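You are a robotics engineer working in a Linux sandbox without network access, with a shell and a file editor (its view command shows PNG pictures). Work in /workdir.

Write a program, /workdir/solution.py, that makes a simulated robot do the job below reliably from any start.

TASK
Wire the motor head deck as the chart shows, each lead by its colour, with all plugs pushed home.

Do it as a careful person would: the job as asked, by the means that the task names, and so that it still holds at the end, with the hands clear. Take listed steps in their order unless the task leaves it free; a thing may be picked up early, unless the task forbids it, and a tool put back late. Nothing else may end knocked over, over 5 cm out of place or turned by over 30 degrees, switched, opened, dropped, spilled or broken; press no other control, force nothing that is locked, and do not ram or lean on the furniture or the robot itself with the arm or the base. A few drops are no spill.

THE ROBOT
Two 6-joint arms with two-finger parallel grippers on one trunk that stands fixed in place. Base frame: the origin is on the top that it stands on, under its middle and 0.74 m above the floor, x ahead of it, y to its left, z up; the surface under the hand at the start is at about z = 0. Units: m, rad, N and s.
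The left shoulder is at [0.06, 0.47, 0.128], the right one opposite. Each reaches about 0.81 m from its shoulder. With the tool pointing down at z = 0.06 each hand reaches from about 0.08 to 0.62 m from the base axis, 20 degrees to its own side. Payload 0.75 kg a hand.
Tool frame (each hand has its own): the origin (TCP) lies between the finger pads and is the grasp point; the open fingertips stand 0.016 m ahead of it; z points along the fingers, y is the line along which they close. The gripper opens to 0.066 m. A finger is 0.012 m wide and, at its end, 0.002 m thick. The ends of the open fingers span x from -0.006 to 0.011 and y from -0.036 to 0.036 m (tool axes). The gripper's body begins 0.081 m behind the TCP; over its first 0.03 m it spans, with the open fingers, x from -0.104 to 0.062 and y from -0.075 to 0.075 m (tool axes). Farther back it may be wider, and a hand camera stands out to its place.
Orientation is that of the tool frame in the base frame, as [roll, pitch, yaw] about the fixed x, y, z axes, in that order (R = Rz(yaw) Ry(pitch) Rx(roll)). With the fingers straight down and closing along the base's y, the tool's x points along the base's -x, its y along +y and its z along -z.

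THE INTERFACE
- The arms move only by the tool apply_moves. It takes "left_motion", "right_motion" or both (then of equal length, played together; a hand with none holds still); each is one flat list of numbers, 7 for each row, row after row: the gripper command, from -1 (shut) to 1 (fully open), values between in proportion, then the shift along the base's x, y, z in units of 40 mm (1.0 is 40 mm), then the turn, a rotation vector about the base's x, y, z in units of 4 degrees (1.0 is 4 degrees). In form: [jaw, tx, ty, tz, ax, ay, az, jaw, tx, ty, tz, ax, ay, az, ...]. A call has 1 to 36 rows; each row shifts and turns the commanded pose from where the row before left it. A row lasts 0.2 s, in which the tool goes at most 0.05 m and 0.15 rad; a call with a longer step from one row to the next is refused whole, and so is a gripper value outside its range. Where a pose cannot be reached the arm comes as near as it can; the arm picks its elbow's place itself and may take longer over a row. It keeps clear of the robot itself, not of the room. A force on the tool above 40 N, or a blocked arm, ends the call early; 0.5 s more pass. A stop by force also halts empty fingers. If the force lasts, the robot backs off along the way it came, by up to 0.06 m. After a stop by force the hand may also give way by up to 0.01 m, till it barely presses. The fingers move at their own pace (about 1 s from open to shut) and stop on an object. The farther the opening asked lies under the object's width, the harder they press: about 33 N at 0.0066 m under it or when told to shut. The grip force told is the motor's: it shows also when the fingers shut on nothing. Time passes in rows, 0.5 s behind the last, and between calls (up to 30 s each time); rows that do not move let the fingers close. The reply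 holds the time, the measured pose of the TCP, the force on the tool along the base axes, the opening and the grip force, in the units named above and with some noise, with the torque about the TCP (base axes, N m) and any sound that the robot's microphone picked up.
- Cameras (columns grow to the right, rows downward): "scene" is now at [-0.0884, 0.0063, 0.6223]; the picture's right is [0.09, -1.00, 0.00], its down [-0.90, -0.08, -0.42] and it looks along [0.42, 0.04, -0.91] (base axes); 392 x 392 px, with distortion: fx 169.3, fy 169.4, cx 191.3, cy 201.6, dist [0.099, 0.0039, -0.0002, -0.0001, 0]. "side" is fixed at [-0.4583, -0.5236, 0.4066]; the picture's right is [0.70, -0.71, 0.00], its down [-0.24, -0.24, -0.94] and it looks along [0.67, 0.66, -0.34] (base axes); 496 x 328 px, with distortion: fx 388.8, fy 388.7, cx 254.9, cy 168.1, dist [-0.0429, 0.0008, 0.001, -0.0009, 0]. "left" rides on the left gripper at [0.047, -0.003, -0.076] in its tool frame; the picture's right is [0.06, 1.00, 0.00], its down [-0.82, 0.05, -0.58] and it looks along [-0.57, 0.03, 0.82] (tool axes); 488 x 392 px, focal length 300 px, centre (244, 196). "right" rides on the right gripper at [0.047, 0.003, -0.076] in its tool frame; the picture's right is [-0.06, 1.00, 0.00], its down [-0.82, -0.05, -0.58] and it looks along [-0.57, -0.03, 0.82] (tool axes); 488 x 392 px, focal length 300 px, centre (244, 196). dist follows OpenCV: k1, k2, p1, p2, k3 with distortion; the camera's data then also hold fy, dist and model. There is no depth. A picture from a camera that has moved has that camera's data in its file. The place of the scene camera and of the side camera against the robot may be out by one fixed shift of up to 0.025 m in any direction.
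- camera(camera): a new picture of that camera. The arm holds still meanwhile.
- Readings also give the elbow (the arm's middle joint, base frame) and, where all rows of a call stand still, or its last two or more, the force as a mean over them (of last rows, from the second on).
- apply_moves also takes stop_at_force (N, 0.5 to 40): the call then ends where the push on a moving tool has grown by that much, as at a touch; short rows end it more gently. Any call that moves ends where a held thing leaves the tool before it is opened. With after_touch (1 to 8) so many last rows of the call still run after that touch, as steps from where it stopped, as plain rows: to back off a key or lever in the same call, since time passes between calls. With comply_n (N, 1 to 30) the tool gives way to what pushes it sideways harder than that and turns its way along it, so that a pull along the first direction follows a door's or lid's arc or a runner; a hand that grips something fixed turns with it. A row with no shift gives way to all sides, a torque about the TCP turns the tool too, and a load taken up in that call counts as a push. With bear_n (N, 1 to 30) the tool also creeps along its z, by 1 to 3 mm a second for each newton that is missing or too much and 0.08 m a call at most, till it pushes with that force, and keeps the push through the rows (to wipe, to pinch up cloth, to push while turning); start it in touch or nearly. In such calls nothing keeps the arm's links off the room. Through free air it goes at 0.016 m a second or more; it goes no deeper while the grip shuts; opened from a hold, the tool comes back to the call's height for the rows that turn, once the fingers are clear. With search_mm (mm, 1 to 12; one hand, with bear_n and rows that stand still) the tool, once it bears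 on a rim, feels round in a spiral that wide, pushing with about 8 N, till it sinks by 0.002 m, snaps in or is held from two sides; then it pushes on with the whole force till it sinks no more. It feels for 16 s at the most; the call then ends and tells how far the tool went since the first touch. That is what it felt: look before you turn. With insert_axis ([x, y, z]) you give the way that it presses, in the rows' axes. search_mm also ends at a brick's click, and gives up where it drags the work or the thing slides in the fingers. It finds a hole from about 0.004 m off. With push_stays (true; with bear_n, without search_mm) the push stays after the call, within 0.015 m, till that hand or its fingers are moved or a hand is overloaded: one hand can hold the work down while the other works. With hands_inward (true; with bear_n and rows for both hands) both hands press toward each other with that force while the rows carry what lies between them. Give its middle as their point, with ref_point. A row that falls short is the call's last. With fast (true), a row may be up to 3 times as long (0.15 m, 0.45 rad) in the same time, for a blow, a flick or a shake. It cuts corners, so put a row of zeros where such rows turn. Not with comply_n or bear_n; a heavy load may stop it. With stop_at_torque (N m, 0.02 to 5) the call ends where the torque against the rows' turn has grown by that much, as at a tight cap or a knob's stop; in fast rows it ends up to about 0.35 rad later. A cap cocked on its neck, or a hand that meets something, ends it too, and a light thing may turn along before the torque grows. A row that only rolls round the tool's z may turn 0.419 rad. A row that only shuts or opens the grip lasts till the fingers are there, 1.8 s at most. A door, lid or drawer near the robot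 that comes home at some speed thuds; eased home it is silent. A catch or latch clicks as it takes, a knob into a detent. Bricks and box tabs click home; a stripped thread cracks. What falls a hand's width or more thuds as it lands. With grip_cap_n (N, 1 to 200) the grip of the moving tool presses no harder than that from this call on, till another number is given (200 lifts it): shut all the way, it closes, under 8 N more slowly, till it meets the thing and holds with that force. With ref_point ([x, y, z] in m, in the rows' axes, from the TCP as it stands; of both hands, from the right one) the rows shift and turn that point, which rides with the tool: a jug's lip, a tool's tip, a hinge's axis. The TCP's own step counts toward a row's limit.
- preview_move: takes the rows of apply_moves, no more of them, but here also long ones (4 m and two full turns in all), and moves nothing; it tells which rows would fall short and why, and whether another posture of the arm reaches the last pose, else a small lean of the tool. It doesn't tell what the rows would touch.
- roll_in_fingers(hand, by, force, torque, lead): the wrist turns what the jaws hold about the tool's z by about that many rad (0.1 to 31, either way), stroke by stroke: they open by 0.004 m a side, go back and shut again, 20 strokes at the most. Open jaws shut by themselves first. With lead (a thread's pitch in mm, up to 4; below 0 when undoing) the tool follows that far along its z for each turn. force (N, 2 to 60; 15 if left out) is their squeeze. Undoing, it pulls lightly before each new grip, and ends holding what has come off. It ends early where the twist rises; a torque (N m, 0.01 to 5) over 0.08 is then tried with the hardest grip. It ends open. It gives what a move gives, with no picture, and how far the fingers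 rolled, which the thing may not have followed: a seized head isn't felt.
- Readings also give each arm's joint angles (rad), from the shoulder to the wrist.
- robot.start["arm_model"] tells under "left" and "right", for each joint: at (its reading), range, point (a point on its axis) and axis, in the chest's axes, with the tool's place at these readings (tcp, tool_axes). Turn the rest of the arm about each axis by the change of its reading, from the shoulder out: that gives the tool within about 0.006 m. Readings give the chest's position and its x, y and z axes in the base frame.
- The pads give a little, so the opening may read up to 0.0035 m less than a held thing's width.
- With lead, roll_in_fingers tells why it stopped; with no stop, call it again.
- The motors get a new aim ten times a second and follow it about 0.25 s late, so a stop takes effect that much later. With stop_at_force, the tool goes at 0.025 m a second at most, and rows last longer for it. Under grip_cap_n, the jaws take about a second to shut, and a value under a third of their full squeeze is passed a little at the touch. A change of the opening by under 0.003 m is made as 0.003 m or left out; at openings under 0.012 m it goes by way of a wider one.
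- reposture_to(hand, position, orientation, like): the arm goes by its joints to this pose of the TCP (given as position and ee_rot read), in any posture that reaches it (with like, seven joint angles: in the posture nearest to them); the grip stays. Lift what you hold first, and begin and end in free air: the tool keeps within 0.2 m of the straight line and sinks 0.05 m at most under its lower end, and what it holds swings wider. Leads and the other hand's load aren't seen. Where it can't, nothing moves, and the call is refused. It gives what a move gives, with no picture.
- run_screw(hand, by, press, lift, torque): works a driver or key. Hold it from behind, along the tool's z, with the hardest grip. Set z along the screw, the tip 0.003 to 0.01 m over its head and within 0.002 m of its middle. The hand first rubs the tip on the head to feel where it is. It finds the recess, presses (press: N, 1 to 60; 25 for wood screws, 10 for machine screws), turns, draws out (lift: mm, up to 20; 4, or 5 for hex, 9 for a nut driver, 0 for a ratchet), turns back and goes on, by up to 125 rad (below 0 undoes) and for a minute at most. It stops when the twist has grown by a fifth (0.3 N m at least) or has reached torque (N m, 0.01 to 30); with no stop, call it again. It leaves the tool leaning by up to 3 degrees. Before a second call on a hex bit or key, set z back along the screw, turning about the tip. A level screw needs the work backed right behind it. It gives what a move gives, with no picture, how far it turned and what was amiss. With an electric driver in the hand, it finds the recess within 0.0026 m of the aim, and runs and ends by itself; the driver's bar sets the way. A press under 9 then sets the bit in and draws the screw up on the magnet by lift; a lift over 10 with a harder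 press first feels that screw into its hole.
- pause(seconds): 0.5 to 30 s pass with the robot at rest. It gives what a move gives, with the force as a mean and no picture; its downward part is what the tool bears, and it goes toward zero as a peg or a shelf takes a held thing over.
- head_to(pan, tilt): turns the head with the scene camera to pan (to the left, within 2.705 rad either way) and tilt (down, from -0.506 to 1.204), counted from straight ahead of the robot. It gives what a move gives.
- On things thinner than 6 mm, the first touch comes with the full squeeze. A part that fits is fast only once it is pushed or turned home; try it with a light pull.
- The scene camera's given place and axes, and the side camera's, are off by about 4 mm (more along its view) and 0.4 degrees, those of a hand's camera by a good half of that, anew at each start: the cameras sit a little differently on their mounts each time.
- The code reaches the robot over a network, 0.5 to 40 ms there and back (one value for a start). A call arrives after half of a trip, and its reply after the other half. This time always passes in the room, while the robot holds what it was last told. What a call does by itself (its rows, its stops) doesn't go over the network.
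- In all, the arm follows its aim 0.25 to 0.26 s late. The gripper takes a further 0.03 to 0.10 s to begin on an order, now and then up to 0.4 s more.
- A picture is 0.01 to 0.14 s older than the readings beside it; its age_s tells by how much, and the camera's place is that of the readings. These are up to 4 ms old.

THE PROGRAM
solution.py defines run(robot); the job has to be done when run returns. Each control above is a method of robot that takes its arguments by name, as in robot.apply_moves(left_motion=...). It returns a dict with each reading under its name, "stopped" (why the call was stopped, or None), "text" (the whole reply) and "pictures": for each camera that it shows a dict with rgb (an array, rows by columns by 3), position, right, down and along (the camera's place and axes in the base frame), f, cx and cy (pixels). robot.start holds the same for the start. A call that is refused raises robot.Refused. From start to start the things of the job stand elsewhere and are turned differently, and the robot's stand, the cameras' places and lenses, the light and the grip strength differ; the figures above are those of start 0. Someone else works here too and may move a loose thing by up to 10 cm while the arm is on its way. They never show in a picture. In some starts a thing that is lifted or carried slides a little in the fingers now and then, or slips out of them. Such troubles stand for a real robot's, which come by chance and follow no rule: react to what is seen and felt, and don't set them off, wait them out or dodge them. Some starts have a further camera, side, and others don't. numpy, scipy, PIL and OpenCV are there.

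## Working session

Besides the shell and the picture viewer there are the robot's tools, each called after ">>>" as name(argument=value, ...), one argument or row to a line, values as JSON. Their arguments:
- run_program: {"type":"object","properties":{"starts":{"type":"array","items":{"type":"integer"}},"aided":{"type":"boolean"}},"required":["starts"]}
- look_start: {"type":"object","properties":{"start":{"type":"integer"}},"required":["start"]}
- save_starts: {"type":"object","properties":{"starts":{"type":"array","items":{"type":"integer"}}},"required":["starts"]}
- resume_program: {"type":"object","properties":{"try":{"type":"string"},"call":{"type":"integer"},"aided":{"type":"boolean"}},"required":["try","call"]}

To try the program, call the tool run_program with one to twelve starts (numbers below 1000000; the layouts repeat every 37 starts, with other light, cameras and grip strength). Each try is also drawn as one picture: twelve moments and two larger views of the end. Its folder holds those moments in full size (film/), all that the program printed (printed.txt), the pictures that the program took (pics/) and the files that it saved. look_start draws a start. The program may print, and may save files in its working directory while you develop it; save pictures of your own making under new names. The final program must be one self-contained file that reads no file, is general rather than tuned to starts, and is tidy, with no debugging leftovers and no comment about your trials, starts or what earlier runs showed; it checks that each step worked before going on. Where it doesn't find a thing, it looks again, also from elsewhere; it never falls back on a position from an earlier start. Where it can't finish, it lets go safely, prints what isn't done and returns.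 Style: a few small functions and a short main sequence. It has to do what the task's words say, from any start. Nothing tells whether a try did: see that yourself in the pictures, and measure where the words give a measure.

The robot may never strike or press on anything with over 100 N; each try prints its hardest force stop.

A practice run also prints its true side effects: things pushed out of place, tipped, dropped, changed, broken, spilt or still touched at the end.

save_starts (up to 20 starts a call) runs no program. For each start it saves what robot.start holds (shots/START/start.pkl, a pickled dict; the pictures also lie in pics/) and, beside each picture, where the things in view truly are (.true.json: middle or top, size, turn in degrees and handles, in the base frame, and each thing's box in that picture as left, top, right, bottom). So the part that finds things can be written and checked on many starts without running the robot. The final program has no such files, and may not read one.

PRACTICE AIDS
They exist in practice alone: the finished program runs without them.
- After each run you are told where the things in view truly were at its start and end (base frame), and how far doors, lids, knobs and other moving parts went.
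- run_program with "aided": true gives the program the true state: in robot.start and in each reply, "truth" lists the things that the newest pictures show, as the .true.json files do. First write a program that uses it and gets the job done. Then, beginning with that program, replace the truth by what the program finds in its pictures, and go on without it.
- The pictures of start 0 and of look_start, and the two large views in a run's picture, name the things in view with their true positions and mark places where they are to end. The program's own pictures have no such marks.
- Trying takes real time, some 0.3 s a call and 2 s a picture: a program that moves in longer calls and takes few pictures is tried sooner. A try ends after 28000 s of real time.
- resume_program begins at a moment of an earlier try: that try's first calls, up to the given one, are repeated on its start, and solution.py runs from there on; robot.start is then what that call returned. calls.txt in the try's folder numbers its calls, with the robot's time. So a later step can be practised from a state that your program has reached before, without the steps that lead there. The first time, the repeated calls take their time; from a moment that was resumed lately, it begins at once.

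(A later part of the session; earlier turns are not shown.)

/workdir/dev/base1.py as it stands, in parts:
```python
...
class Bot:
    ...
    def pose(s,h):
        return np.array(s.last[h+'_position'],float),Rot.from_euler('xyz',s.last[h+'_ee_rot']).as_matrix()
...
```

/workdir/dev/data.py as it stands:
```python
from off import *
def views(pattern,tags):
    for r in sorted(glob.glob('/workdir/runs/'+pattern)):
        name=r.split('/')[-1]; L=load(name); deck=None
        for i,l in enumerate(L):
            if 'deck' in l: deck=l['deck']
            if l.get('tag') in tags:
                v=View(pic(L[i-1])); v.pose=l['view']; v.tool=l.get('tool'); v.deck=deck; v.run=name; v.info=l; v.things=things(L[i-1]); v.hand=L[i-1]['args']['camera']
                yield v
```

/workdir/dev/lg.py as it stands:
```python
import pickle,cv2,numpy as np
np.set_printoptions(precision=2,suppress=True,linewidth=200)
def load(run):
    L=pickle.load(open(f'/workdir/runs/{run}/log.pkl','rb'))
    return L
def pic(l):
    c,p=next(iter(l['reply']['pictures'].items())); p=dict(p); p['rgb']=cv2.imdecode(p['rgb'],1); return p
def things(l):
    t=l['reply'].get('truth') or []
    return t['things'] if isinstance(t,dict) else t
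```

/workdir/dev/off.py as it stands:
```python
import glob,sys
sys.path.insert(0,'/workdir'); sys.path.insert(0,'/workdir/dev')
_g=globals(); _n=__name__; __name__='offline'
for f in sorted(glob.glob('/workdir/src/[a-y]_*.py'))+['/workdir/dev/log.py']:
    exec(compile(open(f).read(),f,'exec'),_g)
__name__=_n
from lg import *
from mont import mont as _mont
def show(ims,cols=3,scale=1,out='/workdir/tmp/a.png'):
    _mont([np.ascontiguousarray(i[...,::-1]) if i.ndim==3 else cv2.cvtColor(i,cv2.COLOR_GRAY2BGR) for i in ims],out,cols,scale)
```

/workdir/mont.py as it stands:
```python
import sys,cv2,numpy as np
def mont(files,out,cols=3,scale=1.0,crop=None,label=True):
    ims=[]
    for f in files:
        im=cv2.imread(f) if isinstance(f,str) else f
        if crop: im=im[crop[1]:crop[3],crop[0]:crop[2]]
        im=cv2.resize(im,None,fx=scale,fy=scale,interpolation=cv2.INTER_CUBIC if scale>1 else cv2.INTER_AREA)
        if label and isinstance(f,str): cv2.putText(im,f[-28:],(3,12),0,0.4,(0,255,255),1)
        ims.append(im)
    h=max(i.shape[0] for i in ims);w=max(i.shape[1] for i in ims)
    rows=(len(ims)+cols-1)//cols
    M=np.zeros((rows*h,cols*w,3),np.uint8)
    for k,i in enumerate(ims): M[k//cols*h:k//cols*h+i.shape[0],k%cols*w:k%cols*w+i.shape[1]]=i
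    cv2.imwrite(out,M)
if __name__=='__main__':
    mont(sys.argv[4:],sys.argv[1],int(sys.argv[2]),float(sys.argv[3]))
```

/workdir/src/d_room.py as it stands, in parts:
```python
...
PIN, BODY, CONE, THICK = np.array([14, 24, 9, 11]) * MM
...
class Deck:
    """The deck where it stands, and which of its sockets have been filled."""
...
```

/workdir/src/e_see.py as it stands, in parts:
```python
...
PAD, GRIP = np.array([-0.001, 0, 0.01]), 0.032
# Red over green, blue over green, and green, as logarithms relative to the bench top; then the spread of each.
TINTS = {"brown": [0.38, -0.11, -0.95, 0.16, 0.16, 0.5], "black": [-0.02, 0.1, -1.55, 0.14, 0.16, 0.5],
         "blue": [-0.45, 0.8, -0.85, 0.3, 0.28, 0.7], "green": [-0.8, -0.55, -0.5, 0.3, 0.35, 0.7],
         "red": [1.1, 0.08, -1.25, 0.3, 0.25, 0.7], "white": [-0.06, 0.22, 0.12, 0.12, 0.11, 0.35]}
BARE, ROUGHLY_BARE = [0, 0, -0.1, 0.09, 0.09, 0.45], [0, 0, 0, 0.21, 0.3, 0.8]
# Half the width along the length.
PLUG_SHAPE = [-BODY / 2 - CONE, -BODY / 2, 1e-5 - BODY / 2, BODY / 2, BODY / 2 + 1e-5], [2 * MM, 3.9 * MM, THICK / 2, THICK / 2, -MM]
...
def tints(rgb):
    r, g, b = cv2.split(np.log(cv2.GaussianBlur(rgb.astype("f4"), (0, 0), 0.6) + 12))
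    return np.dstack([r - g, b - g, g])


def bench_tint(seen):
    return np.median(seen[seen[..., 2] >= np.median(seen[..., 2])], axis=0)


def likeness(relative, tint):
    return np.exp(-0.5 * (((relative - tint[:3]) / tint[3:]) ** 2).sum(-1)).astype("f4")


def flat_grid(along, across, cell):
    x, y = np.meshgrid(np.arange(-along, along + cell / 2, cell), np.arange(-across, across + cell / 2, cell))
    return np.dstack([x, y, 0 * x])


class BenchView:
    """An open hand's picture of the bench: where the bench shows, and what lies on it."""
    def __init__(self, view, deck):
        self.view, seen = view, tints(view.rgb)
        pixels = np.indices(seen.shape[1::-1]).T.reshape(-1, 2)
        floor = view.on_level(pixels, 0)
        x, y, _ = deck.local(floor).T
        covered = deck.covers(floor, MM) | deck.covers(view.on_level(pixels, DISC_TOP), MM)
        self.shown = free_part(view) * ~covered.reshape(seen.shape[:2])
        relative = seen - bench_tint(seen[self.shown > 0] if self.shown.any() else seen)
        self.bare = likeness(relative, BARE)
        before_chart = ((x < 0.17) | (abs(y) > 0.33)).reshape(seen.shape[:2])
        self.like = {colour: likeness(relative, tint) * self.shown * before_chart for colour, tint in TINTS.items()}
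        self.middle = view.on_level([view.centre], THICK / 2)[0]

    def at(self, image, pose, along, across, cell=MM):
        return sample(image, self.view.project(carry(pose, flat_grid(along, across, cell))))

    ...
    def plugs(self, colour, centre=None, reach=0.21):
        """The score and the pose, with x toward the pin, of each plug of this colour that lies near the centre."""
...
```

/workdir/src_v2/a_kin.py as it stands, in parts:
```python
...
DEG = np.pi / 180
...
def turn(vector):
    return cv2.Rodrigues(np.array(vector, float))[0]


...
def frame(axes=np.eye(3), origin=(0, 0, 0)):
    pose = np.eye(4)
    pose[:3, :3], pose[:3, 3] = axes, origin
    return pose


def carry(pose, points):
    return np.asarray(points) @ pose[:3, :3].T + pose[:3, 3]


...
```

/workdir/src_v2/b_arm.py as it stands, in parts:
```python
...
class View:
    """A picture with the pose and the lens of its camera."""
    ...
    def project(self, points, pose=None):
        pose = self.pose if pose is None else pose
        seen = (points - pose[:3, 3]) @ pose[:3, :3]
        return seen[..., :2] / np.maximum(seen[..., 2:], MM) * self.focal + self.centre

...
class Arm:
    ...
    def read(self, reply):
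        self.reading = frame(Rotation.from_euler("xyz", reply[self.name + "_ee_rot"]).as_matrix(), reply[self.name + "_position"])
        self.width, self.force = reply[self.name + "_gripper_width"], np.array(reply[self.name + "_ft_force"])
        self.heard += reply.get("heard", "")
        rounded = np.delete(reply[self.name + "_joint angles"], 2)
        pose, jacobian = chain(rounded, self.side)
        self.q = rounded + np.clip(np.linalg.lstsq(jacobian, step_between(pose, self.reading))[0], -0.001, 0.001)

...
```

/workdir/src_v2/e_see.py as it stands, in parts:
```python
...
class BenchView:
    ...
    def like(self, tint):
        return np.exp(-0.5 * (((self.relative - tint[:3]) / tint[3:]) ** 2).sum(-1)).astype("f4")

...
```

View /workdir/tmp/a.png

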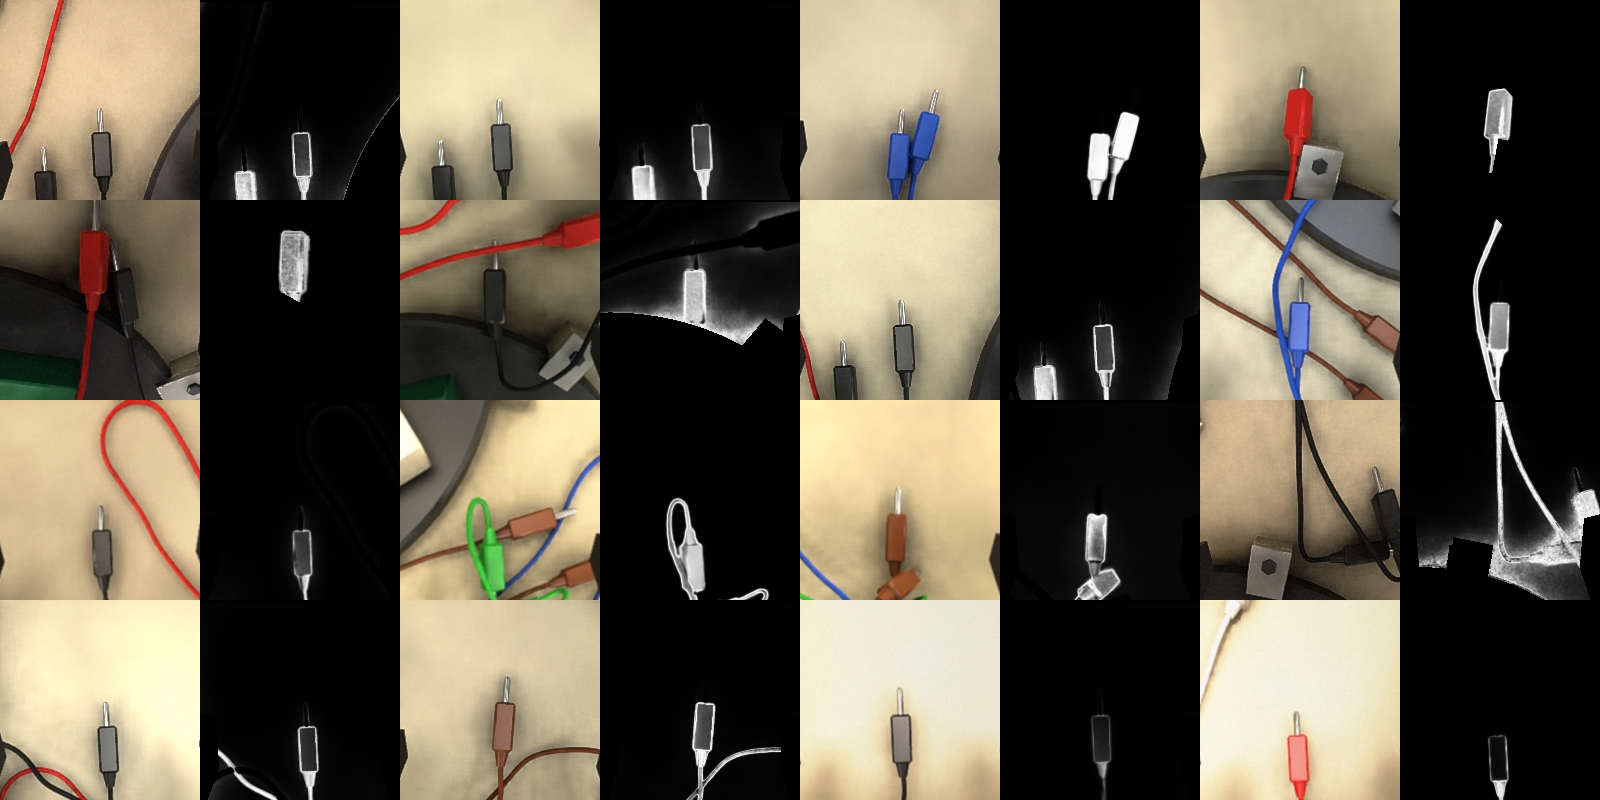

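```bash
cd /workdir && cat > dev/mk_set.py <<'E'
# cache a test set of bench views with true lying plugs
from data import *
S=[];seen=set()
for pat in sys.argv[1:]:
  for v in views(pat,['survey','hover']):
    if v.deck is None: continue
    T=[(t['name'].split()[0],np.array(t['centre']),t.get('yaw'),t.get('tilt')) for t in v.things if t['name'].endswith('bullet plug')]
    key=(v.run,v.info['tag'],tuple((v.pose[:3,3]*50).round()),tuple(tuple((t[1]*100).round()) for t in T))
    if key in seen or not T: continue
    seen.add(key)
    S.append(dict(png=cv2.imencode('.png',v.rgb)[1],pose=v.pose,focal=v.focal,centre=v.centre,deck=v.deck,run=v.run,tag=v.info['tag'],colour=v.info.get('colour'),tool=v.tool,T=T))
pickle.dump(S,open('/workdir/tmp/set.pkl','wb')); print(len(S),sum(s['tag']=='hover' for s in S))
E
python3 dev/mk_set.py '020*' '021*' '025*'
cat > dev/t53.py <<'E'
# hover test: score at the hovered plug, and stability, for variants of the colour model
from off import *
import time
S=pickle.load(open('/workdir/tmp/set.pkl','rb'))
def mk(s):
    v=View.__new__(View); v.rgb=cv2.imdecode(s['png'],1); v.pose,v.focal,v.centre,v.lens=s['pose'],s['focal'],s['centre'],np.zeros(5); return v
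if __name__=='__main__':
    out={}; bad=[]
    for s in S:
        if s['tag']!='hover': continue
        v=mk(s); b=BenchView(v,Deck(s['deck'])); col=s['colour']; c=carry(s['tool'],PAD)*[1,1,0]+THICK/2*Z
        f=b.plugs(col,c,0.03); f=sorted(f,key=lambda x:np.linalg.norm(x[1][:3,3]-c))[:1]
        sc=f[0][0] if f else 0; flip=f and f[0][1][:3,0]@s['tool'][:3,0]<0.5
        out.setdefault(col,[]).append(sc)
        if sc<0.78 or flip: bad.append((s['run'],col,sc,flip,v.rgb[:200,144:344].copy(),(np.dstack([b.like[col]]*3)[:200,144:344]*255).astype('u1')))
    for c,a in out.items(): a=np.array(a); print(c,len(a),'miss',(a==0).sum(),np.percentile(a,[5,10,25,50]))
    print([(r[4:],c,round(float(s),2),bool(f)) for r,c,s,f,_,_ in bad])
    show([x for b in bad[:16] for x in b[4:]],8,1)
E
time python3 dev/t53.py
```

```text
997 284
black 58 miss 12 [0.   0.   0.7  0.78]
green 46 miss 2 [0.76 0.79 0.81 0.89]
blue 52 miss 2 [0.75 0.83 0.87 0.93]
brown 51 miss 3 [0.35 0.71 0.8  0.85]
white 38 miss 0 [0.82 0.84 0.86 0.89]
red 39 miss 3 [0.   0.74 0.83 0.91]
[('start0', 'black', 0.71, False), ('start1', 'black', 0.75, False), ('start1', 'black', 0.71, False), ('start1', 'blue', 0.72, False), ('start1', 'blue', 0.78, False), ('start1', 'red', 0.0, False), ('start11', 'black', 0.74, False), ('start11', 'red', 0.75, False), ('start11', 'red', 0.76, False), ('start11', 'red', 0.75, False), ('start14', 'black', 0.73, False), ('start14', 'black', 0.76, False), ('start14', 'black', 0.0, False), ('start15', 'black', 0.7, False), ('start18', 'blue', 0.0, False), ('start18', 'blue', 0.0, False), ('start2', 'green', 0.75, False), ('start20', 'black', 0.73, False), ('start3', 'green', 0.0, False), ('start3', 'green', 0.0, False), ('start3', 'brown', 0.71, False), ('start3', 'brown', 0.73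, False), ('start3', 'brown', 0.0, False), ('start3', 'brown', 0.72, False), ('start5', 'black', 0.77, False), ('start9', 'black', 0.75, False), ('start0', 'black', 0.0, False), ('start0', 'black', 0.79, True), ('start0', 'black', 0.69, False), ('start0', 'black', 0.0, False), ('start0', 'black', 0.0, False), ('start1', 'black', 0.75, False), ('start1', 'black', 0.0, False), ('start1', 'black', 0.69, False), ('start1', 'black', 0.0, False), ('start1', 'black', 0.0, False), ('start1', 'black', 0.0, False), ('start2', 'brown', 0.88, True), ('start2', 'brown', 0.71, False), ('start2', 'brown', 0.71, False), ('start2', 'brown', 0.0, False), ('start2', 'black', 0.78, False), ('start4', 'red', 0.77, False), ('start4', 'green', 0.77, False), ('start5', 'black', 0.76, False), ('start5', 'black', 0.0, False), ('start5', 'black', 0.0, False), ('start5', 'black', 0.0, False), ('start5', 'black', 0.0, False), ('start5', 'red', 0.0, False), ('start5', 'red', 0.0, False), ('start5', 'brown', 0.0, False), ('start6', 'blue', 0.76, False), ('start7', 'red', 0.71, False)]
real	0m42.054s
user	1m18.501s
sys	0m2.541s
```

```bash
cd /workdir && python3 - <<'E'
p='src/e_see.py'; s=open(p).read()
s=s.replace('''def flat_grid(along''','''def colour_likeness(relative, colour):
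    """How well each pixel fits a lead of that colour, matt or in glare."""
    tint = np.array(TINTS[colour])
    matt, white = np.exp(np.array([tint, TINTS["white"]])[:, :3] @ [[1, 0, 0], [0, 0, 1], [1, 1, 1]])
    r, g, b = np.log(0.7 * matt + 0.3 * white)
    return np.minimum(1.5 * (likeness(relative, tint) + likeness(relative, np.r_[r - g, b - g, g, tint[3:] * 0.55]) * (colour != "white")), 1)


def flat_grid(along''')
s=s.replace("{colour: likeness(relative, tint) * self.shown * before_chart for colour, tint in TINTS.items()}","{colour: colour_likeness(relative, colour) * self.shown * before_chart for colour in TINTS}")
open(p,'w').write(s)
E
time python3 dev/t53.py
```

```text
black 58 miss 6 [0.   0.49 0.78 0.85]
green 46 miss 2 [0.76 0.78 0.8  0.88]
blue 52 miss 0 [0.74 0.79 0.86 0.93]
brown 51 miss 13 [0.   0.   0.35 0.85]
white 38 miss 0 [0.82 0.83 0.87 0.9 ]
red 39 miss 1 [0.77 0.81 0.89 0.94]
[('start1', 'black', 0.77, False), ('start1', 'black', 0.71, False), ('start1', 'blue', 0.69, False), ('start1', 'brown', 0.77, False), ('start1', 'red', 0.0, False), ('start11', 'red', 0.76, False), ('start11', 'red', 0.78, False), ('start11', 'red', 0.77, False), ('start14', 'black', 0.0, False), ('start14', 'black', 0.0, False), ('start18', 'blue', 0.73, False), ('start18', 'blue', 0.74, False), ('start2', 'black', 0.71, False), ('start2', 'green', 0.76, False), ('start3', 'green', 0.0, False), ('start3', 'green', 0.0, False), ('start3', 'brown', 0.69, False), ('start3', 'brown', 0.0, False), ('start3', 'brown', 0.0, False), ('start3', 'brown', 0.0, False), ('start3', 'brown', 0.71, False), ('start3', 'white', 0.78, False), ('start5', 'brown', 0.0, False), ('start5', 'brown', 0.0, False), ('start5', 'brown', 0.72, False), ('start5', 'brown', 0.0, False), ('start5',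 'brown', 0.0, False), ('start7', 'black', 0.76, False), ('start0', 'black', 0.0, False), ('start0', 'black', 0.7, True), ('start0', 'black', 0.0, False), ('start1', 'black', 0.77, False), ('start1', 'black', 0.0, False), ('start1', 'black', 0.0, False), ('start2', 'brown', 0.82, True), ('start2', 'brown', 0.0, False), ('start2', 'brown', 0.0, False), ('start3', 'brown', 0.0, False), ('start3', 'brown', 0.0, False), ('start4', 'green', 0.76, False), ('start5', 'black', 0.77, False), ('start5', 'brown', 0.71, False), ('start5', 'brown', 0.0, False), ('start5', 'brown', 0.0, False), ('start6', 'blue', 0.74, False), ('start7', 'black', 0.75, False)]
real	1m4.666s
user	1m41.711s
sys	0m3.611s
```

View /workdir/tmp/a.png

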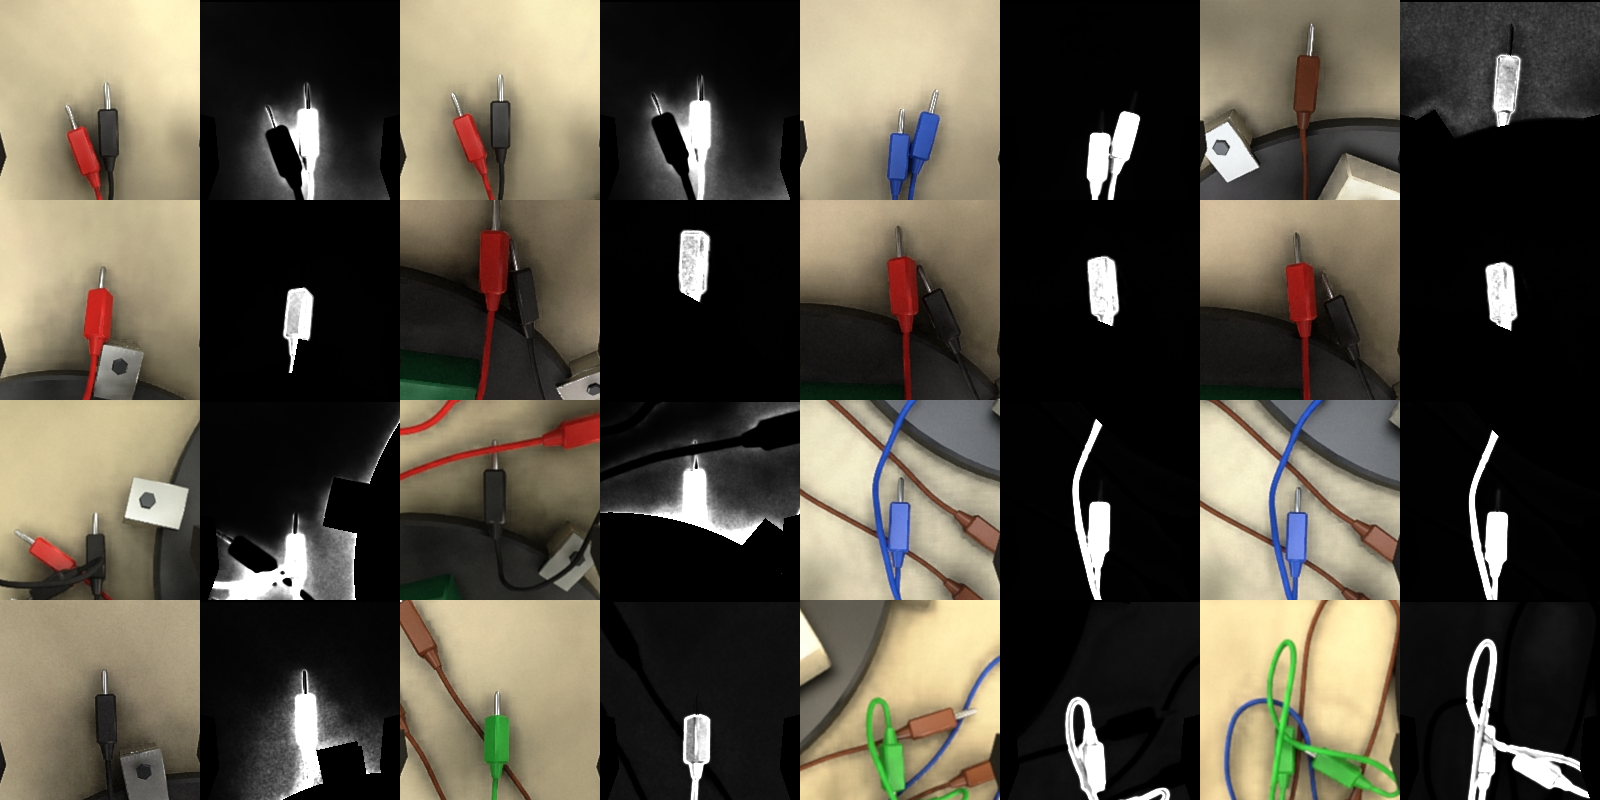

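```bash
cd /workdir && python3 - <<'E'
p='src/e_see.py'; s=open(p).read()
s=s.replace('''def likeness(relative''','''def bench_shades(view, shown):
    """The bench top's tint behind each pixel, with its soft shadows but without the leads."""
    size = 2 * int(0.02 * view.focal / view.pose[2, 3]) + 1
    around = cv2.blur(view.rgb * shown[..., None], (size, size)) / (cv2.blur(shown, (size, size))[..., None] + 1e-6)
    return tints(cv2.medianBlur(np.where(shown[..., None] > 0, view.rgb, around).astype("u1"), size))


def likeness(relative''')
s=s.replace("relative = seen - bench_tint(seen[self.shown > 0] if self.shown.any() else seen)","relative = seen - bench_shades(view, self.shown)")
open(p,'w').write(s)
E
time python3 dev/t53.py
```

```text
black 58 miss 6 [0.   0.5  0.89 0.92]
green 46 miss 2 [0.77 0.8  0.82 0.86]
blue 52 miss 0 [0.77 0.82 0.87 0.94]
brown 51 miss 4 [0.   0.69 0.82 0.87]
white 38 miss 0 [0.78 0.8  0.83 0.86]
red 39 miss 3 [0.   0.81 0.89 0.94]
[('start0', 'brown', 0.69, False), ('start0', 'brown', 0.76, False), ('start1', 'black', 0.0, False), ('start1', 'black', 0.0, False), ('start1', 'blue', 0.7, False), ('start1', 'red', 0.0, False), ('start11', 'red', 0.0, False), ('start11', 'red', 0.72, False), ('start11', 'red', 0.0, False), ('start14', 'black', 0.72, False), ('start18', 'blue', 0.75, False), ('start18', 'blue', 0.76, False), ('start3', 'green', 0.0, False), ('start3', 'green', 0.0, False), ('start3', 'brown', 0.76, False), ('start3', 'brown', 0.7, False), ('start3', 'brown', 0.0, False), ('start3', 'brown', 0.69, True), ('start3', 'white', 0.78, False), ('start5', 'brown', 0.76, False), ('start5', 'brown', 0.0, False), ('start5', 'brown', 0.72, False), ('start0', 'black', 0.0, False), ('start0', 'black', 0.9, True), ('start0', 'black', 0.0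, False), ('start1', 'black', 0.0, False), ('start1', 'black', 0.0, False), ('start2', 'brown', 0.82, True), ('start2', 'brown', 0.0, False), ('start2', 'brown', 0.0, False), ('start4', 'green', 0.77, False), ('start4', 'white', 0.77, False), ('start6', 'blue', 0.77, False)]
real	1m8.343s
user	1m45.158s
sys	0m4.229s
```

View /workdir/tmp/a.png

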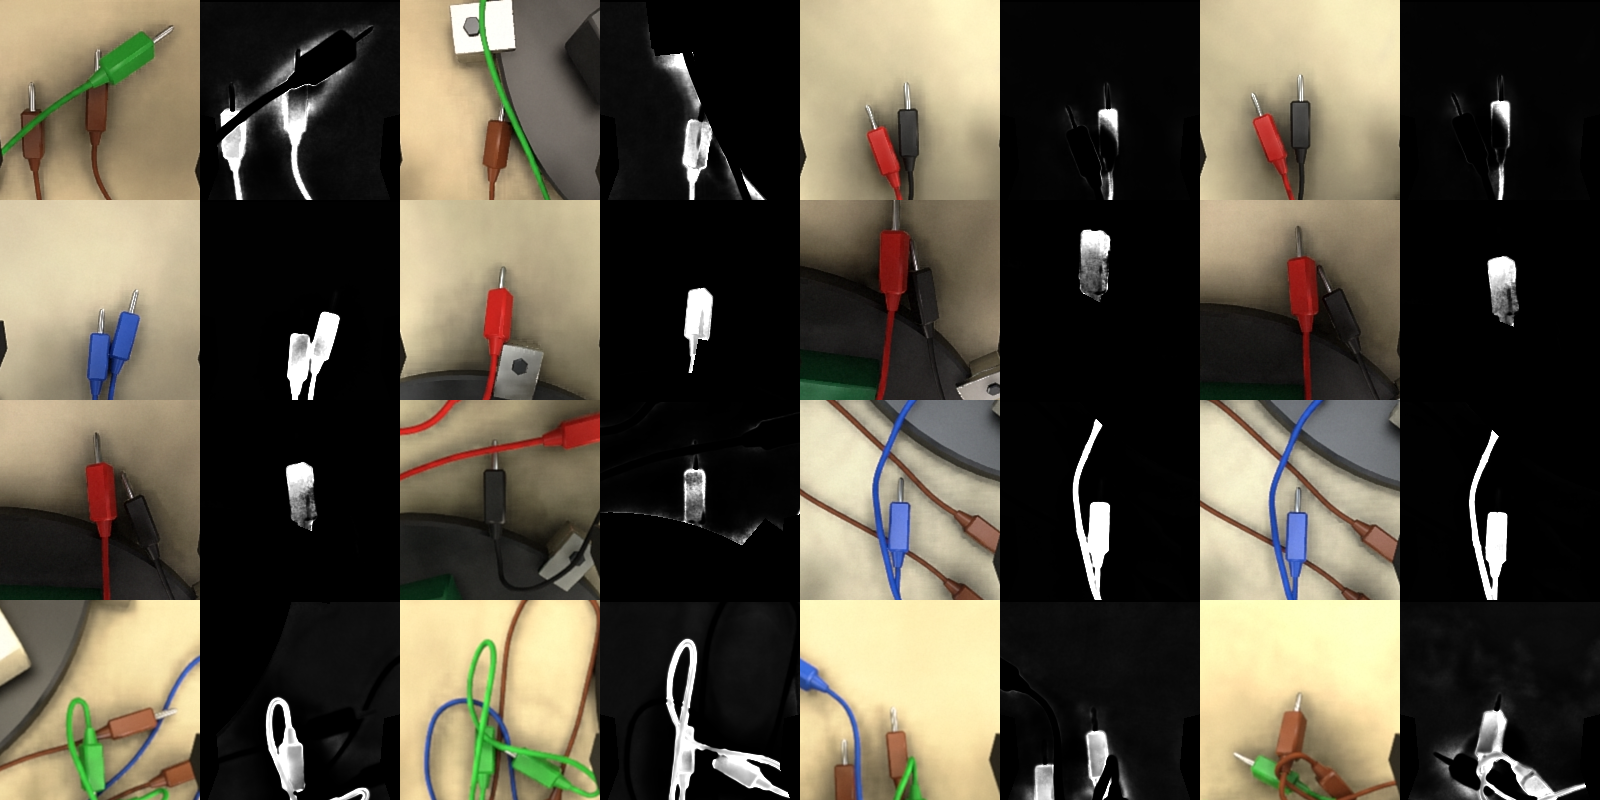

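```bash
cd /workdir && python3 - <<'E'
p='src/e_see.py'; s=open(p).read()
a=s.index('def bench_shades'); b=s.index('def likeness(relative')
s=s[:a]+s[b:]
a=s.index('def colour_likeness'); b=s.index('def flat_grid')
s=s[:a]+'''def shades(seen, weight, size):
    """The bench top's tint behind each pixel, with its soft shadows but without the leads."""
    weight = cv2.erode(weight, np.ones((5, 5)))[..., None] + 1e-6
    return cv2.GaussianBlur(seen * weight, (0, 0), size) / cv2.GaussianBlur(weight, (0, 0), size)[..., None]


def colour_likeness(relative, colour):
    """How well each pixel fits a lead of that colour, matt or in glare."""
    tint = np.array(TINTS[colour])
    matt, white = np.exp(np.array([tint, TINTS["white"]])[:, :3] @ [[1, 0, 0], [0, 0, 1], [1, 1, 1]])
    r, g, b = np.log(0.7 * matt + 0.3 * white)
    return np.minimum(1.3 * (likeness(relative, tint) + likeness(relative, np.r_[r - g, b - g, g, tint[3:] * 0.5]) * (colour != "white")), 1)


'''+s[b:]
s=s.replace("relative = seen - bench_shades(view, self.shown)","""roughly = likeness(seen - bench_tint(seen[self.shown > 0] if self.shown.any() else seen), ROUGHLY_BARE)
        relative = seen - shades(seen, self.shown * roughly**2, 0.01 * view.focal / view.pose[2, 3])""")
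open(p,'w').write(s)
E
time python3 dev/t53.py
```

```text
black 58 miss 5 [0.   0.75 0.88 0.92]
green 46 miss 3 [0.18 0.71 0.73 0.78]
blue 52 miss 0 [0.75 0.79 0.86 0.93]
brown 51 miss 1 [0.74 0.78 0.83 0.88]
white 38 miss 0 [0.75 0.76 0.8  0.84]
red 39 miss 1 [0.75 0.82 0.9  0.93]
[('start0', 'green', 0.73, False), ('start0', 'green', 0.73, False), ('start0', 'green', 0.71, False), ('start0', 'white', 0.77, False), ('start1', 'green', 0.75, False), ('start1', 'blue', 0.68, False), ('start1', 'blue', 0.76, False), ('start1', 'red', 0.0, False), ('start11', 'green', 0.76, False), ('start11', 'green', 0.73, False), ('start11', 'green', 0.77, False), ('start11', 'red', 0.74, False), ('start11', 'red', 0.75, False), ('start11', 'red', 0.76, False), ('start14', 'black', 0.0, False), ('start14', 'green', 0.74, False), ('start14', 'green', 0.73, False), ('start15', 'green', 0.76, False), ('start15', 'green', 0.72, False), ('start15', 'green', 0.72, False), ('start18', 'blue', 0.74, False), ('start18', 'blue', 0.75, False), ('start2', 'green', 0.0, False), ('start20', 'green', 0.74, False), ('start20', 'green', 0.74, False), ('start3', 'green', 0.73, False), ('start3', 'green', 0.0, False), ('start3', 'green', 0.0, False), ('start3', 'brown', 0.74, False), ('start3', 'brown', 0.73, False), ('start5', 'green', 0.71, False), ('start9', 'green', 0.77, False), ('start9', 'white', 0.75, False), ('start0', 'black', 0.0, False), ('start0', 'black', 0.93, True), ('start0', 'black', 0.0, False), ('start1', 'black', 0.0, False), ('start1', 'black', 0.0, False), ('start2', 'brown', 0.83, True), ('start2', 'brown', 0.0, False), ('start2', 'brown', 0.72, False), ('start4', 'green', 0.71, False), ('start4', 'white', 0.72, False), ('start4', 'white', 0.76, False), ('start5', 'black', 0.75, False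), ('start5', 'black', 0.75, False), ('start5', 'black', 0.75, False), ('start5', 'green', 0.77, False), ('start6', 'white', 0.68, False), ('start6', 'blue', 0.74, False), ('start6', 'green', 0.76, False), ('start7', 'white', 0.76, False)]
real	1m10.552s
user	1m46.533s
sys	0m4.637s
```

View /workdir/tmp/a.png

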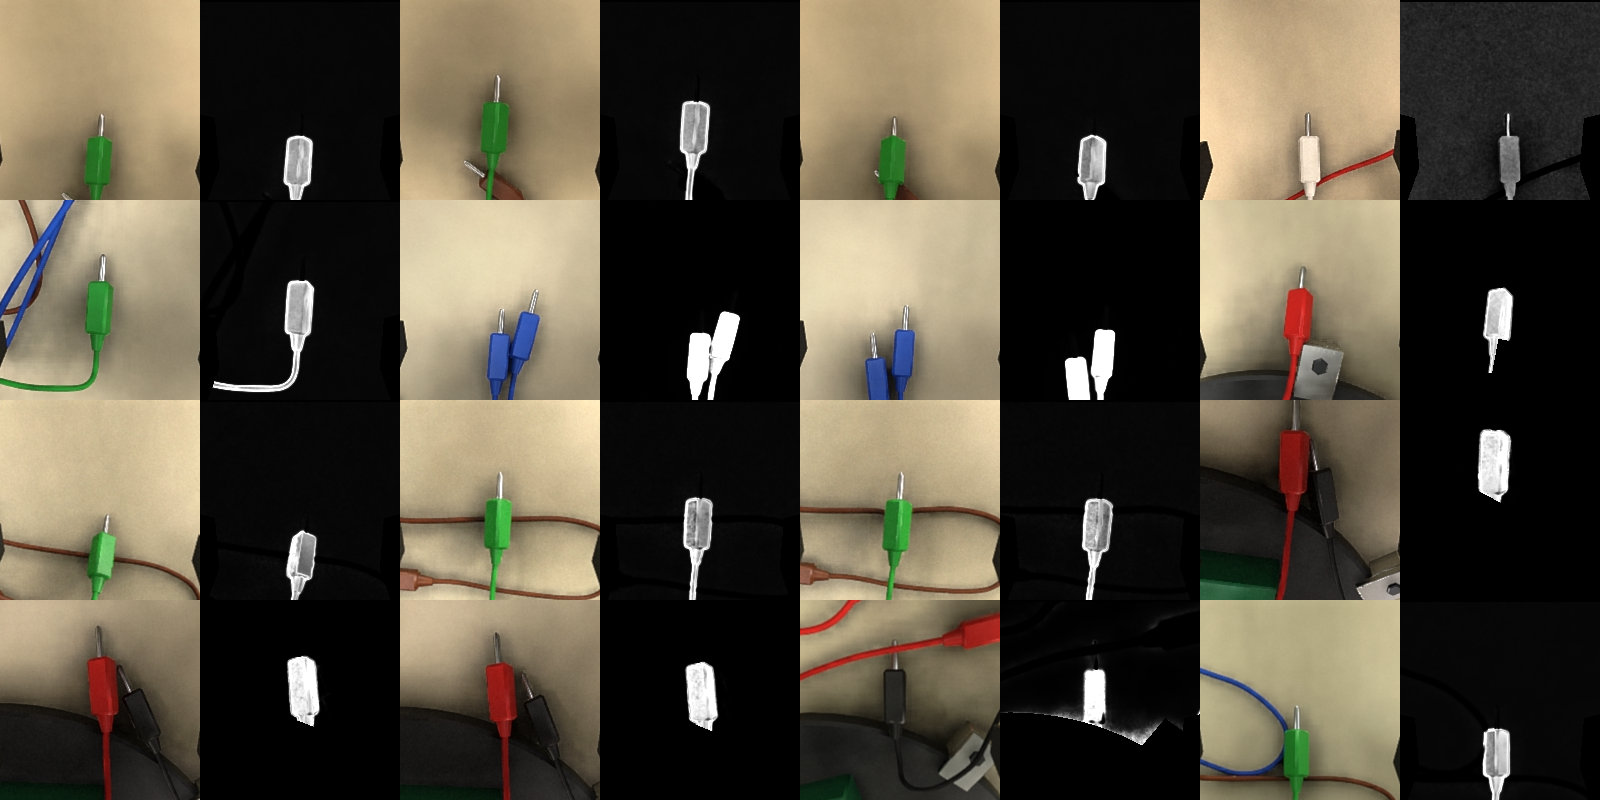

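```bash
cd /workdir && cat > dev/t54.py <<'E'
from t53 import *
A={}
for s in S[::2]:
    v=mk(s); deck=Deck(s['deck']); b=BenchView(v,deck); seen=tints(v.rgb)
    roughly = likeness(seen - bench_tint(seen[b.shown > 0]), ROUGHLY_BARE)
    rel = seen - shades(seen, b.shown * roughly**2, 0.01 * v.focal / v.pose[2, 3])
    if s['tag']=='hover': C=[(s['colour'],carry(s['tool'],PAD)*[1,1,0]+THICK/2*Z)]
    else: C=[(t[0],t[1]) for t in s['T'] if t[1][2]<0.008 and (abs(v.project(t[1])-[244,150])<[200,140]).all()][:3]
    for col,c in C:
        for sc,p in b.plugs(col,c,0.015)[:1]:
            A.setdefault(col,[]).append(b.at(rel,p,0.009,0.003,0.003).reshape(-1,3))
for c,a in A.items():
    a=np.concatenate(a); print(c,len(a)//21,np.percentile(a,[2,16,50,84,98],axis=0).T.round(2).tolist())
E
time python3 dev/t54.py
```

```text
blue 116 [[-0.61, -0.52, -0.43, -0.3, -0.23], [0.61, 0.7, 0.78, 0.85, 0.9], [-0.89, -0.62, -0.5, -0.38, -0.25]]
brown 167 [[0.18, 0.24, 0.3, 0.4, 0.5], [-0.27, -0.14, -0.05, 0.02, 0.05], [-1.01, -0.72, -0.52, -0.38, -0.2]]
black 95 [[-0.07, -0.05, -0.05, -0.03, -0.0], [0.1, 0.13, 0.14, 0.16, 0.18], [-1.22, -0.96, -0.76, -0.57, -0.37]]
red 134 [[0.63, 0.85, 0.96, 1.08, 1.33], [0.02, 0.09, 0.11, 0.13, 0.14], [-1.3, -0.92, -0.76, -0.63, -0.48]]
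green 73 [[-1.11, -1.05, -0.97, -0.82, -0.7], [-0.81, -0.72, -0.64, -0.52, -0.42], [-0.36, -0.07, 0.06, 0.13, 0.19]]
white 18 [[-0.08, -0.07, -0.04, -0.03, -0.02], [0.06, 0.08, 0.11, 0.13, 0.17], [0.05, 0.15, 0.29, 0.37, 0.4]]
real	2m24.934s
user	3m27.472s
sys	0m6.908s
```

```bash
cd /workdir && python3 - <<'E'
p='src/e_see.py'; s=open(p).read()
a=s.index('def colour_likeness'); b=s.index('def flat_grid')
s=s[:a]+s[b:]
a=s.index('TINTS = '); b=s.index('BARE, ROUGHLY')
s=s[:a]+'''TINTS = {"brown": [0.33, -0.06, -0.65, 0.14, 0.13, 0.33], "black": [-0.03, 0.13, -0.95, 0.1, 0.1, 0.45],
         "blue": [-0.42, 0.77, -0.55, 0.25, 0.24, 0.6], "green": [-0.92, -0.62, -0.05, 0.28, 0.26, 0.5],
         "red": [1.0, 0.1, -0.85, 0.33, 0.2, 0.6], "white": [-0.05, 0.14, 0.25, 0.08, 0.075, 0.2]}
'''+s[b:]
s=s.replace("{colour: colour_likeness(relative, colour) * self.shown * before_chart for colour in TINTS}","{colour: np.minimum(1.4 * likeness(relative, tint), 1) * self.shown * before_chart for colour, tint in TINTS.items()}")
open(p,'w').write(s)
E
time python3 dev/t53.py
```

```text
black 58 miss 5 [0.   0.83 0.86 0.89]
green 46 miss 1 [0.81 0.85 0.87 0.91]
blue 52 miss 0 [0.74 0.82 0.87 0.94]
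brown 51 miss 2 [0.69 0.7  0.76 0.86]
white 38 miss 0 [0.87 0.88 0.9  0.92]
red 39 miss 1 [0.73 0.74 0.84 0.93]
[('start0', 'brown', 0.7, False), ('start0', 'brown', 0.72, False), ('start0', 'brown', 0.75, False), ('start0', 'brown', 0.73, False), ('start1', 'blue', 0.71, False), ('start1', 'blue', 0.77, False), ('start1', 'brown', 0.69, False), ('start1', 'red', 0.0, False), ('start11', 'red', 0.73, False), ('start11', 'red', 0.74, False), ('start11', 'red', 0.74, False), ('start14', 'black', 0.0, False), ('start18', 'blue', 0.73, False), ('start18', 'blue', 0.73, False), ('start18', 'brown', 0.74, False), ('start18', 'brown', 0.7, False), ('start18', 'brown', 0.69, False), ('start3', 'green', 0.0, False), ('start3', 'green', 0.69, True), ('start3', 'brown', 0.7, False), ('start3', 'brown', 0.78, False), ('start3', 'brown', 0.0, False), ('start3', 'brown', 0.68, False), ('start0', 'black', 0.0, False), ('start0', 'black', 0.89, True), ('start0', 'black', 0.0, False), ('start1', 'black', 0.0, False), ('start1', 'black', 0.0, False), ('start2', 'brown', 0.86, True), ('start2', 'brown', 0.0, False), ('start2', 'brown', 0.71, False), ('start5', 'red', 0.74, False), ('start5', 'red', 0.73, False), ('start6', 'red', 0.78, False), ('start6', 'blue', 0.76, False)]
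real	1m4.931s
user	1m40.946s
sys	0m3.728s
```

View /workdir/tmp/a.png

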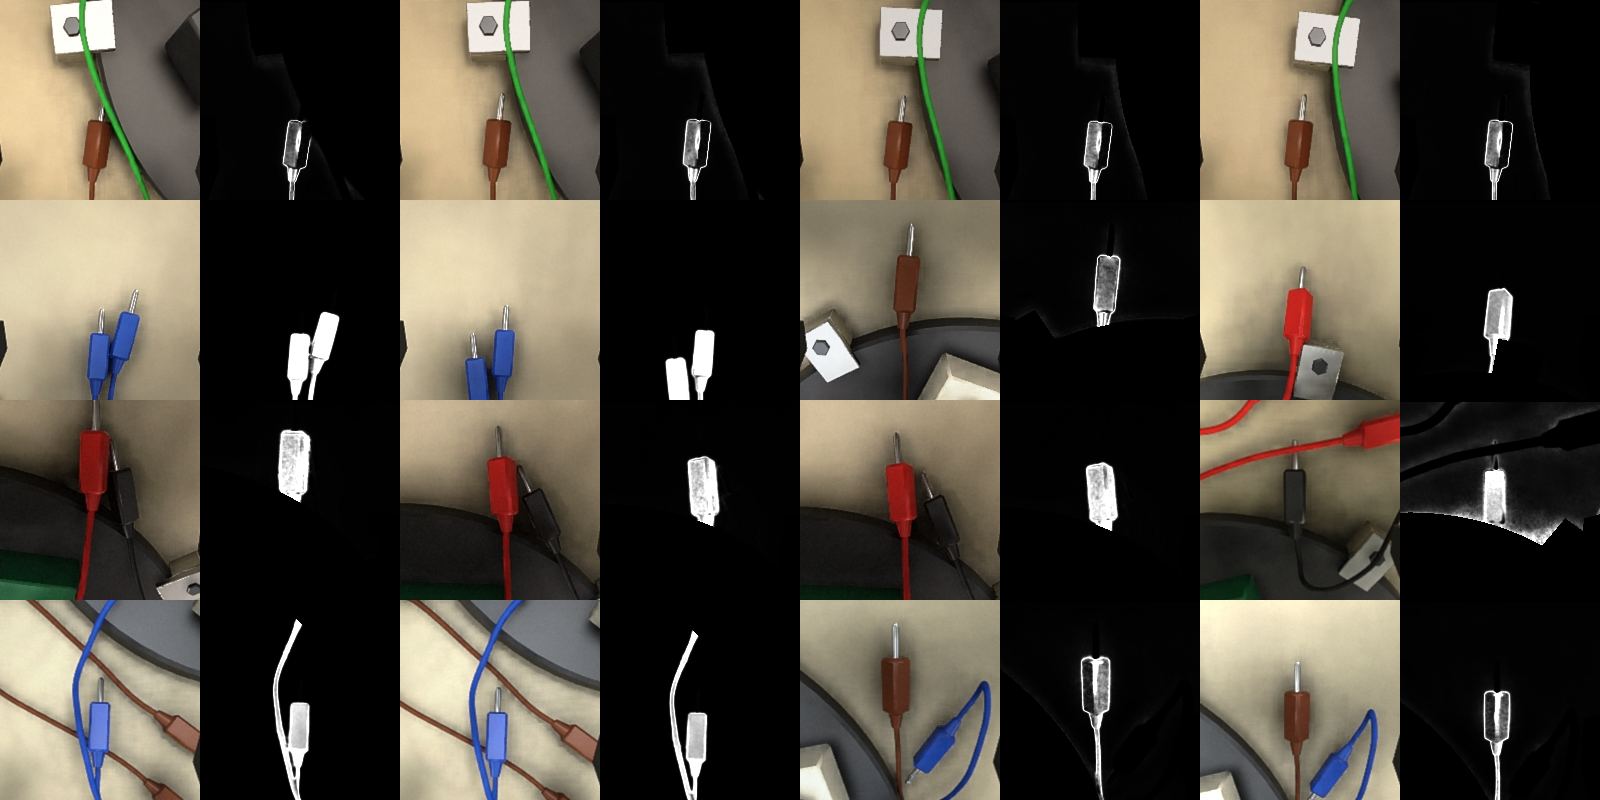

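```bash
cd /workdir && python3 - <<'E'
p='src/e_see.py'; s=open(p).read()
a=s.index('# Red over green'); b=s.index('# Half the width')
s=s[:a]+'''# Red over green, blue over green, and green, as logarithms relative to the bench top: in shade, in glare, and their spread.
TINTS = {"brown": [(0.55, -0.25, -1.25), (0.24, 0.01, -0.4), (0.09, 0.1, 0.26)], "black": [(-0.03, 0.08, -1.7), (-0.04, 0.14, -0.65), (0.09, 0.08, 0.22)],
         "blue": [(-0.55, 0.9, -0.9), (-0.3, 0.65, -0.3), (0.18, 0.18, 0.4)], "green": [(-1.05, -0.75, -0.3), (-0.75, -0.45, 0.15), (0.2, 0.18, 0.4)],
         "red": [(1.3, 0.1, -1.35), (0.7, 0.1, -0.5), (0.18, 0.13, 0.35)], "white": [(-0.04, 0.13, 0.12), (-0.06, 0.17, 0.35), (0.07, 0.065, 0.15)]}
BARE, ROUGHLY_BARE = [(0, 0, -0.3), (0, 0, 0), (0.08, 0.07, 0.3)], [(0, 0, -0.01), (0, 0, 0), (0.21, 0.3, 0.8)]
'''+s[b:]
s=s.replace('''    return np.exp(-0.5 * (((relative - tint[:3]) / tint[3:]) ** 2).sum(-1)).astype("f4")''','''    shade, glare, spread = np.array(tint, "f4")
    away, line = (relative - shade) / spread, (glare - shade) / spread
    return np.exp(-0.5 * ((away - np.clip(away @ line / (line @ line), 0, 1)[..., None] * line) ** 2).sum(-1)).astype("f4")''')
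s=s.replace('''        self.like = {colour: np.minimum(1.4 * likeness(relative, tint), 1) * self.shown * before_chart for colour, tint in TINTS.items()}
''','''        likes = np.array([likeness(relative, tint) for tint in TINTS.values()])
        self.like = dict(zip(TINTS, np.minimum(1.3 * likes, 1) * (likes == likes.max(0)) * self.shown * before_chart))
''')
open(p,'w').write(s)
E
cat > dev/t55.py <<'E'
# survey test: recall and false finds
from t53 import *
import collections
C=collections.Counter(); bad=[]; sc=collections.defaultdict(list)
for s in [s for s in S if s['tag']=='survey'][int(sys.argv[1])::int(sys.argv[2])]:
    v=mk(s); deck=Deck(s['deck']); b=BenchView(v,deck)
    for col in TINTS:
        F=b.plugs(col); T=[t for t in s['T'] if t[0]==col]
        for score,p in F:
            d=lambda t:np.linalg.norm(t[1][:2]-p[:2,3])
            if any(d(t)<0.013 for t in T) or (col=='white' and not any(d(t)<0.02 for t in s['T']) and score>0.78): sc[col].append(score); continue
            C[col,'false']+=1; bad.append(('F %s %.2f'%(col,score),v,b,col,p[:3,3]))
        for t in T:
            P=frame(turn((t[2] or 0)*DEG*Z),t[1])
            if t[1][2]<0.008 and b.at(b.shown,P,0.026,0.012,0.004).all() and np.linalg.norm(t[1]-b.middle)<0.2:
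                ok=any(np.linalg.norm(t[1][:2]-p[:2,3])<0.013 for _,p in F); C[col,'hit' if ok else 'miss']+=1
                if not ok: bad.append(('M '+col,v,b,col,t[1]))
print(sorted(C.items())); print({c:np.percentile(a,[5,25,50]).round(2).tolist() for c,a in sc.items()})
ims=[]
for t,v,b,col,c in bad[:36]:
    x,y=v.project(c); im=np.hstack([cv2.getRectSubPix(i,(80,80),(float(x),float(y))) for i in (v.rgb,(np.dstack([b.like[col]]*3)*255).astype('u1'))]); im=cv2.resize(im,None,fx=1.7,fy=1.7)
    cv2.putText(im,t,(2,14),0,0.5,(255,0,255),2); ims.append(im)
show(ims,6,1,'/workdir/tmp/b.png')
E
export OMP_NUM_THREADS=1; (time python3 dev/t53.py) 2>&1 & (time python3 dev/t55.py 0 8) 2>&1; wait
```

```text
black 58 miss 5 [0.   0.78 0.87 0.91]
green 46 miss 2 [0.83 0.85 0.87 0.91]
blue 52 miss 0 [0.78 0.81 0.88 0.95]
brown 51 miss 0 [0.76 0.81 0.86 0.91]
white 38 miss 0 [0.82 0.84 0.86 0.89]
red 39 miss 1 [0.75 0.8  0.89 0.94]
[('start1', 'blue', 0.7, False), ('start1', 'blue', 0.78, False), ('start1', 'red', 0.0, False), ('start11', 'red', 0.74, False), ('start11', 'red', 0.75, False), ('start11', 'red', 0.76, False), ('start14', 'black', 0.0, False), ('start18', 'blue', 0.76, False), ('start18', 'blue', 0.77, False), ('start3', 'green', 0.0, False), ('start3', 'green', 0.0, False), ('start3', 'brown', 0.75, False), ('start3', 'brown', 0.75, False), ('start0', 'black', 0.0, False), ('start0', 'black', 0.91, True), ('start0', 'black', 0.0, False), ('start1', 'black', 0.0, False), ('start1', 'black', 0.0, False), ('start2', 'brown', 0.88, True), ('start2', 'brown', 0.77, False), ('start2', 'brown', 0.71, False), ('start6', 'white', 0.76, False)]

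real	1m2.603s
user	1m0.414s
sys	0m0.847s
[(('black', 'false'), 21), (('black', 'hit'), 16), (('blue', 'hit'), 24), (('blue', 'miss'), 1), (('brown', 'false'), 1), (('brown', 'hit'), 38), (('brown', 'miss'), 2), (('green', 'hit'), 24), (('green', 'miss'), 3), (('red', 'hit'), 22), (('white', 'false'), 18)]
{'brown': [0.74, 0.89, 0.93], 'blue': [0.7, 0.88, 0.93], 'black': [0.71, 0.87, 0.89], 'red': [0.85, 0.92, 0.94], 'white': [0.8, 0.84, 0.89], 'green': [0.73, 0.89, 0.91]}

real	1m49.255s
user	1m47.534s
sys	0m0.645s
```

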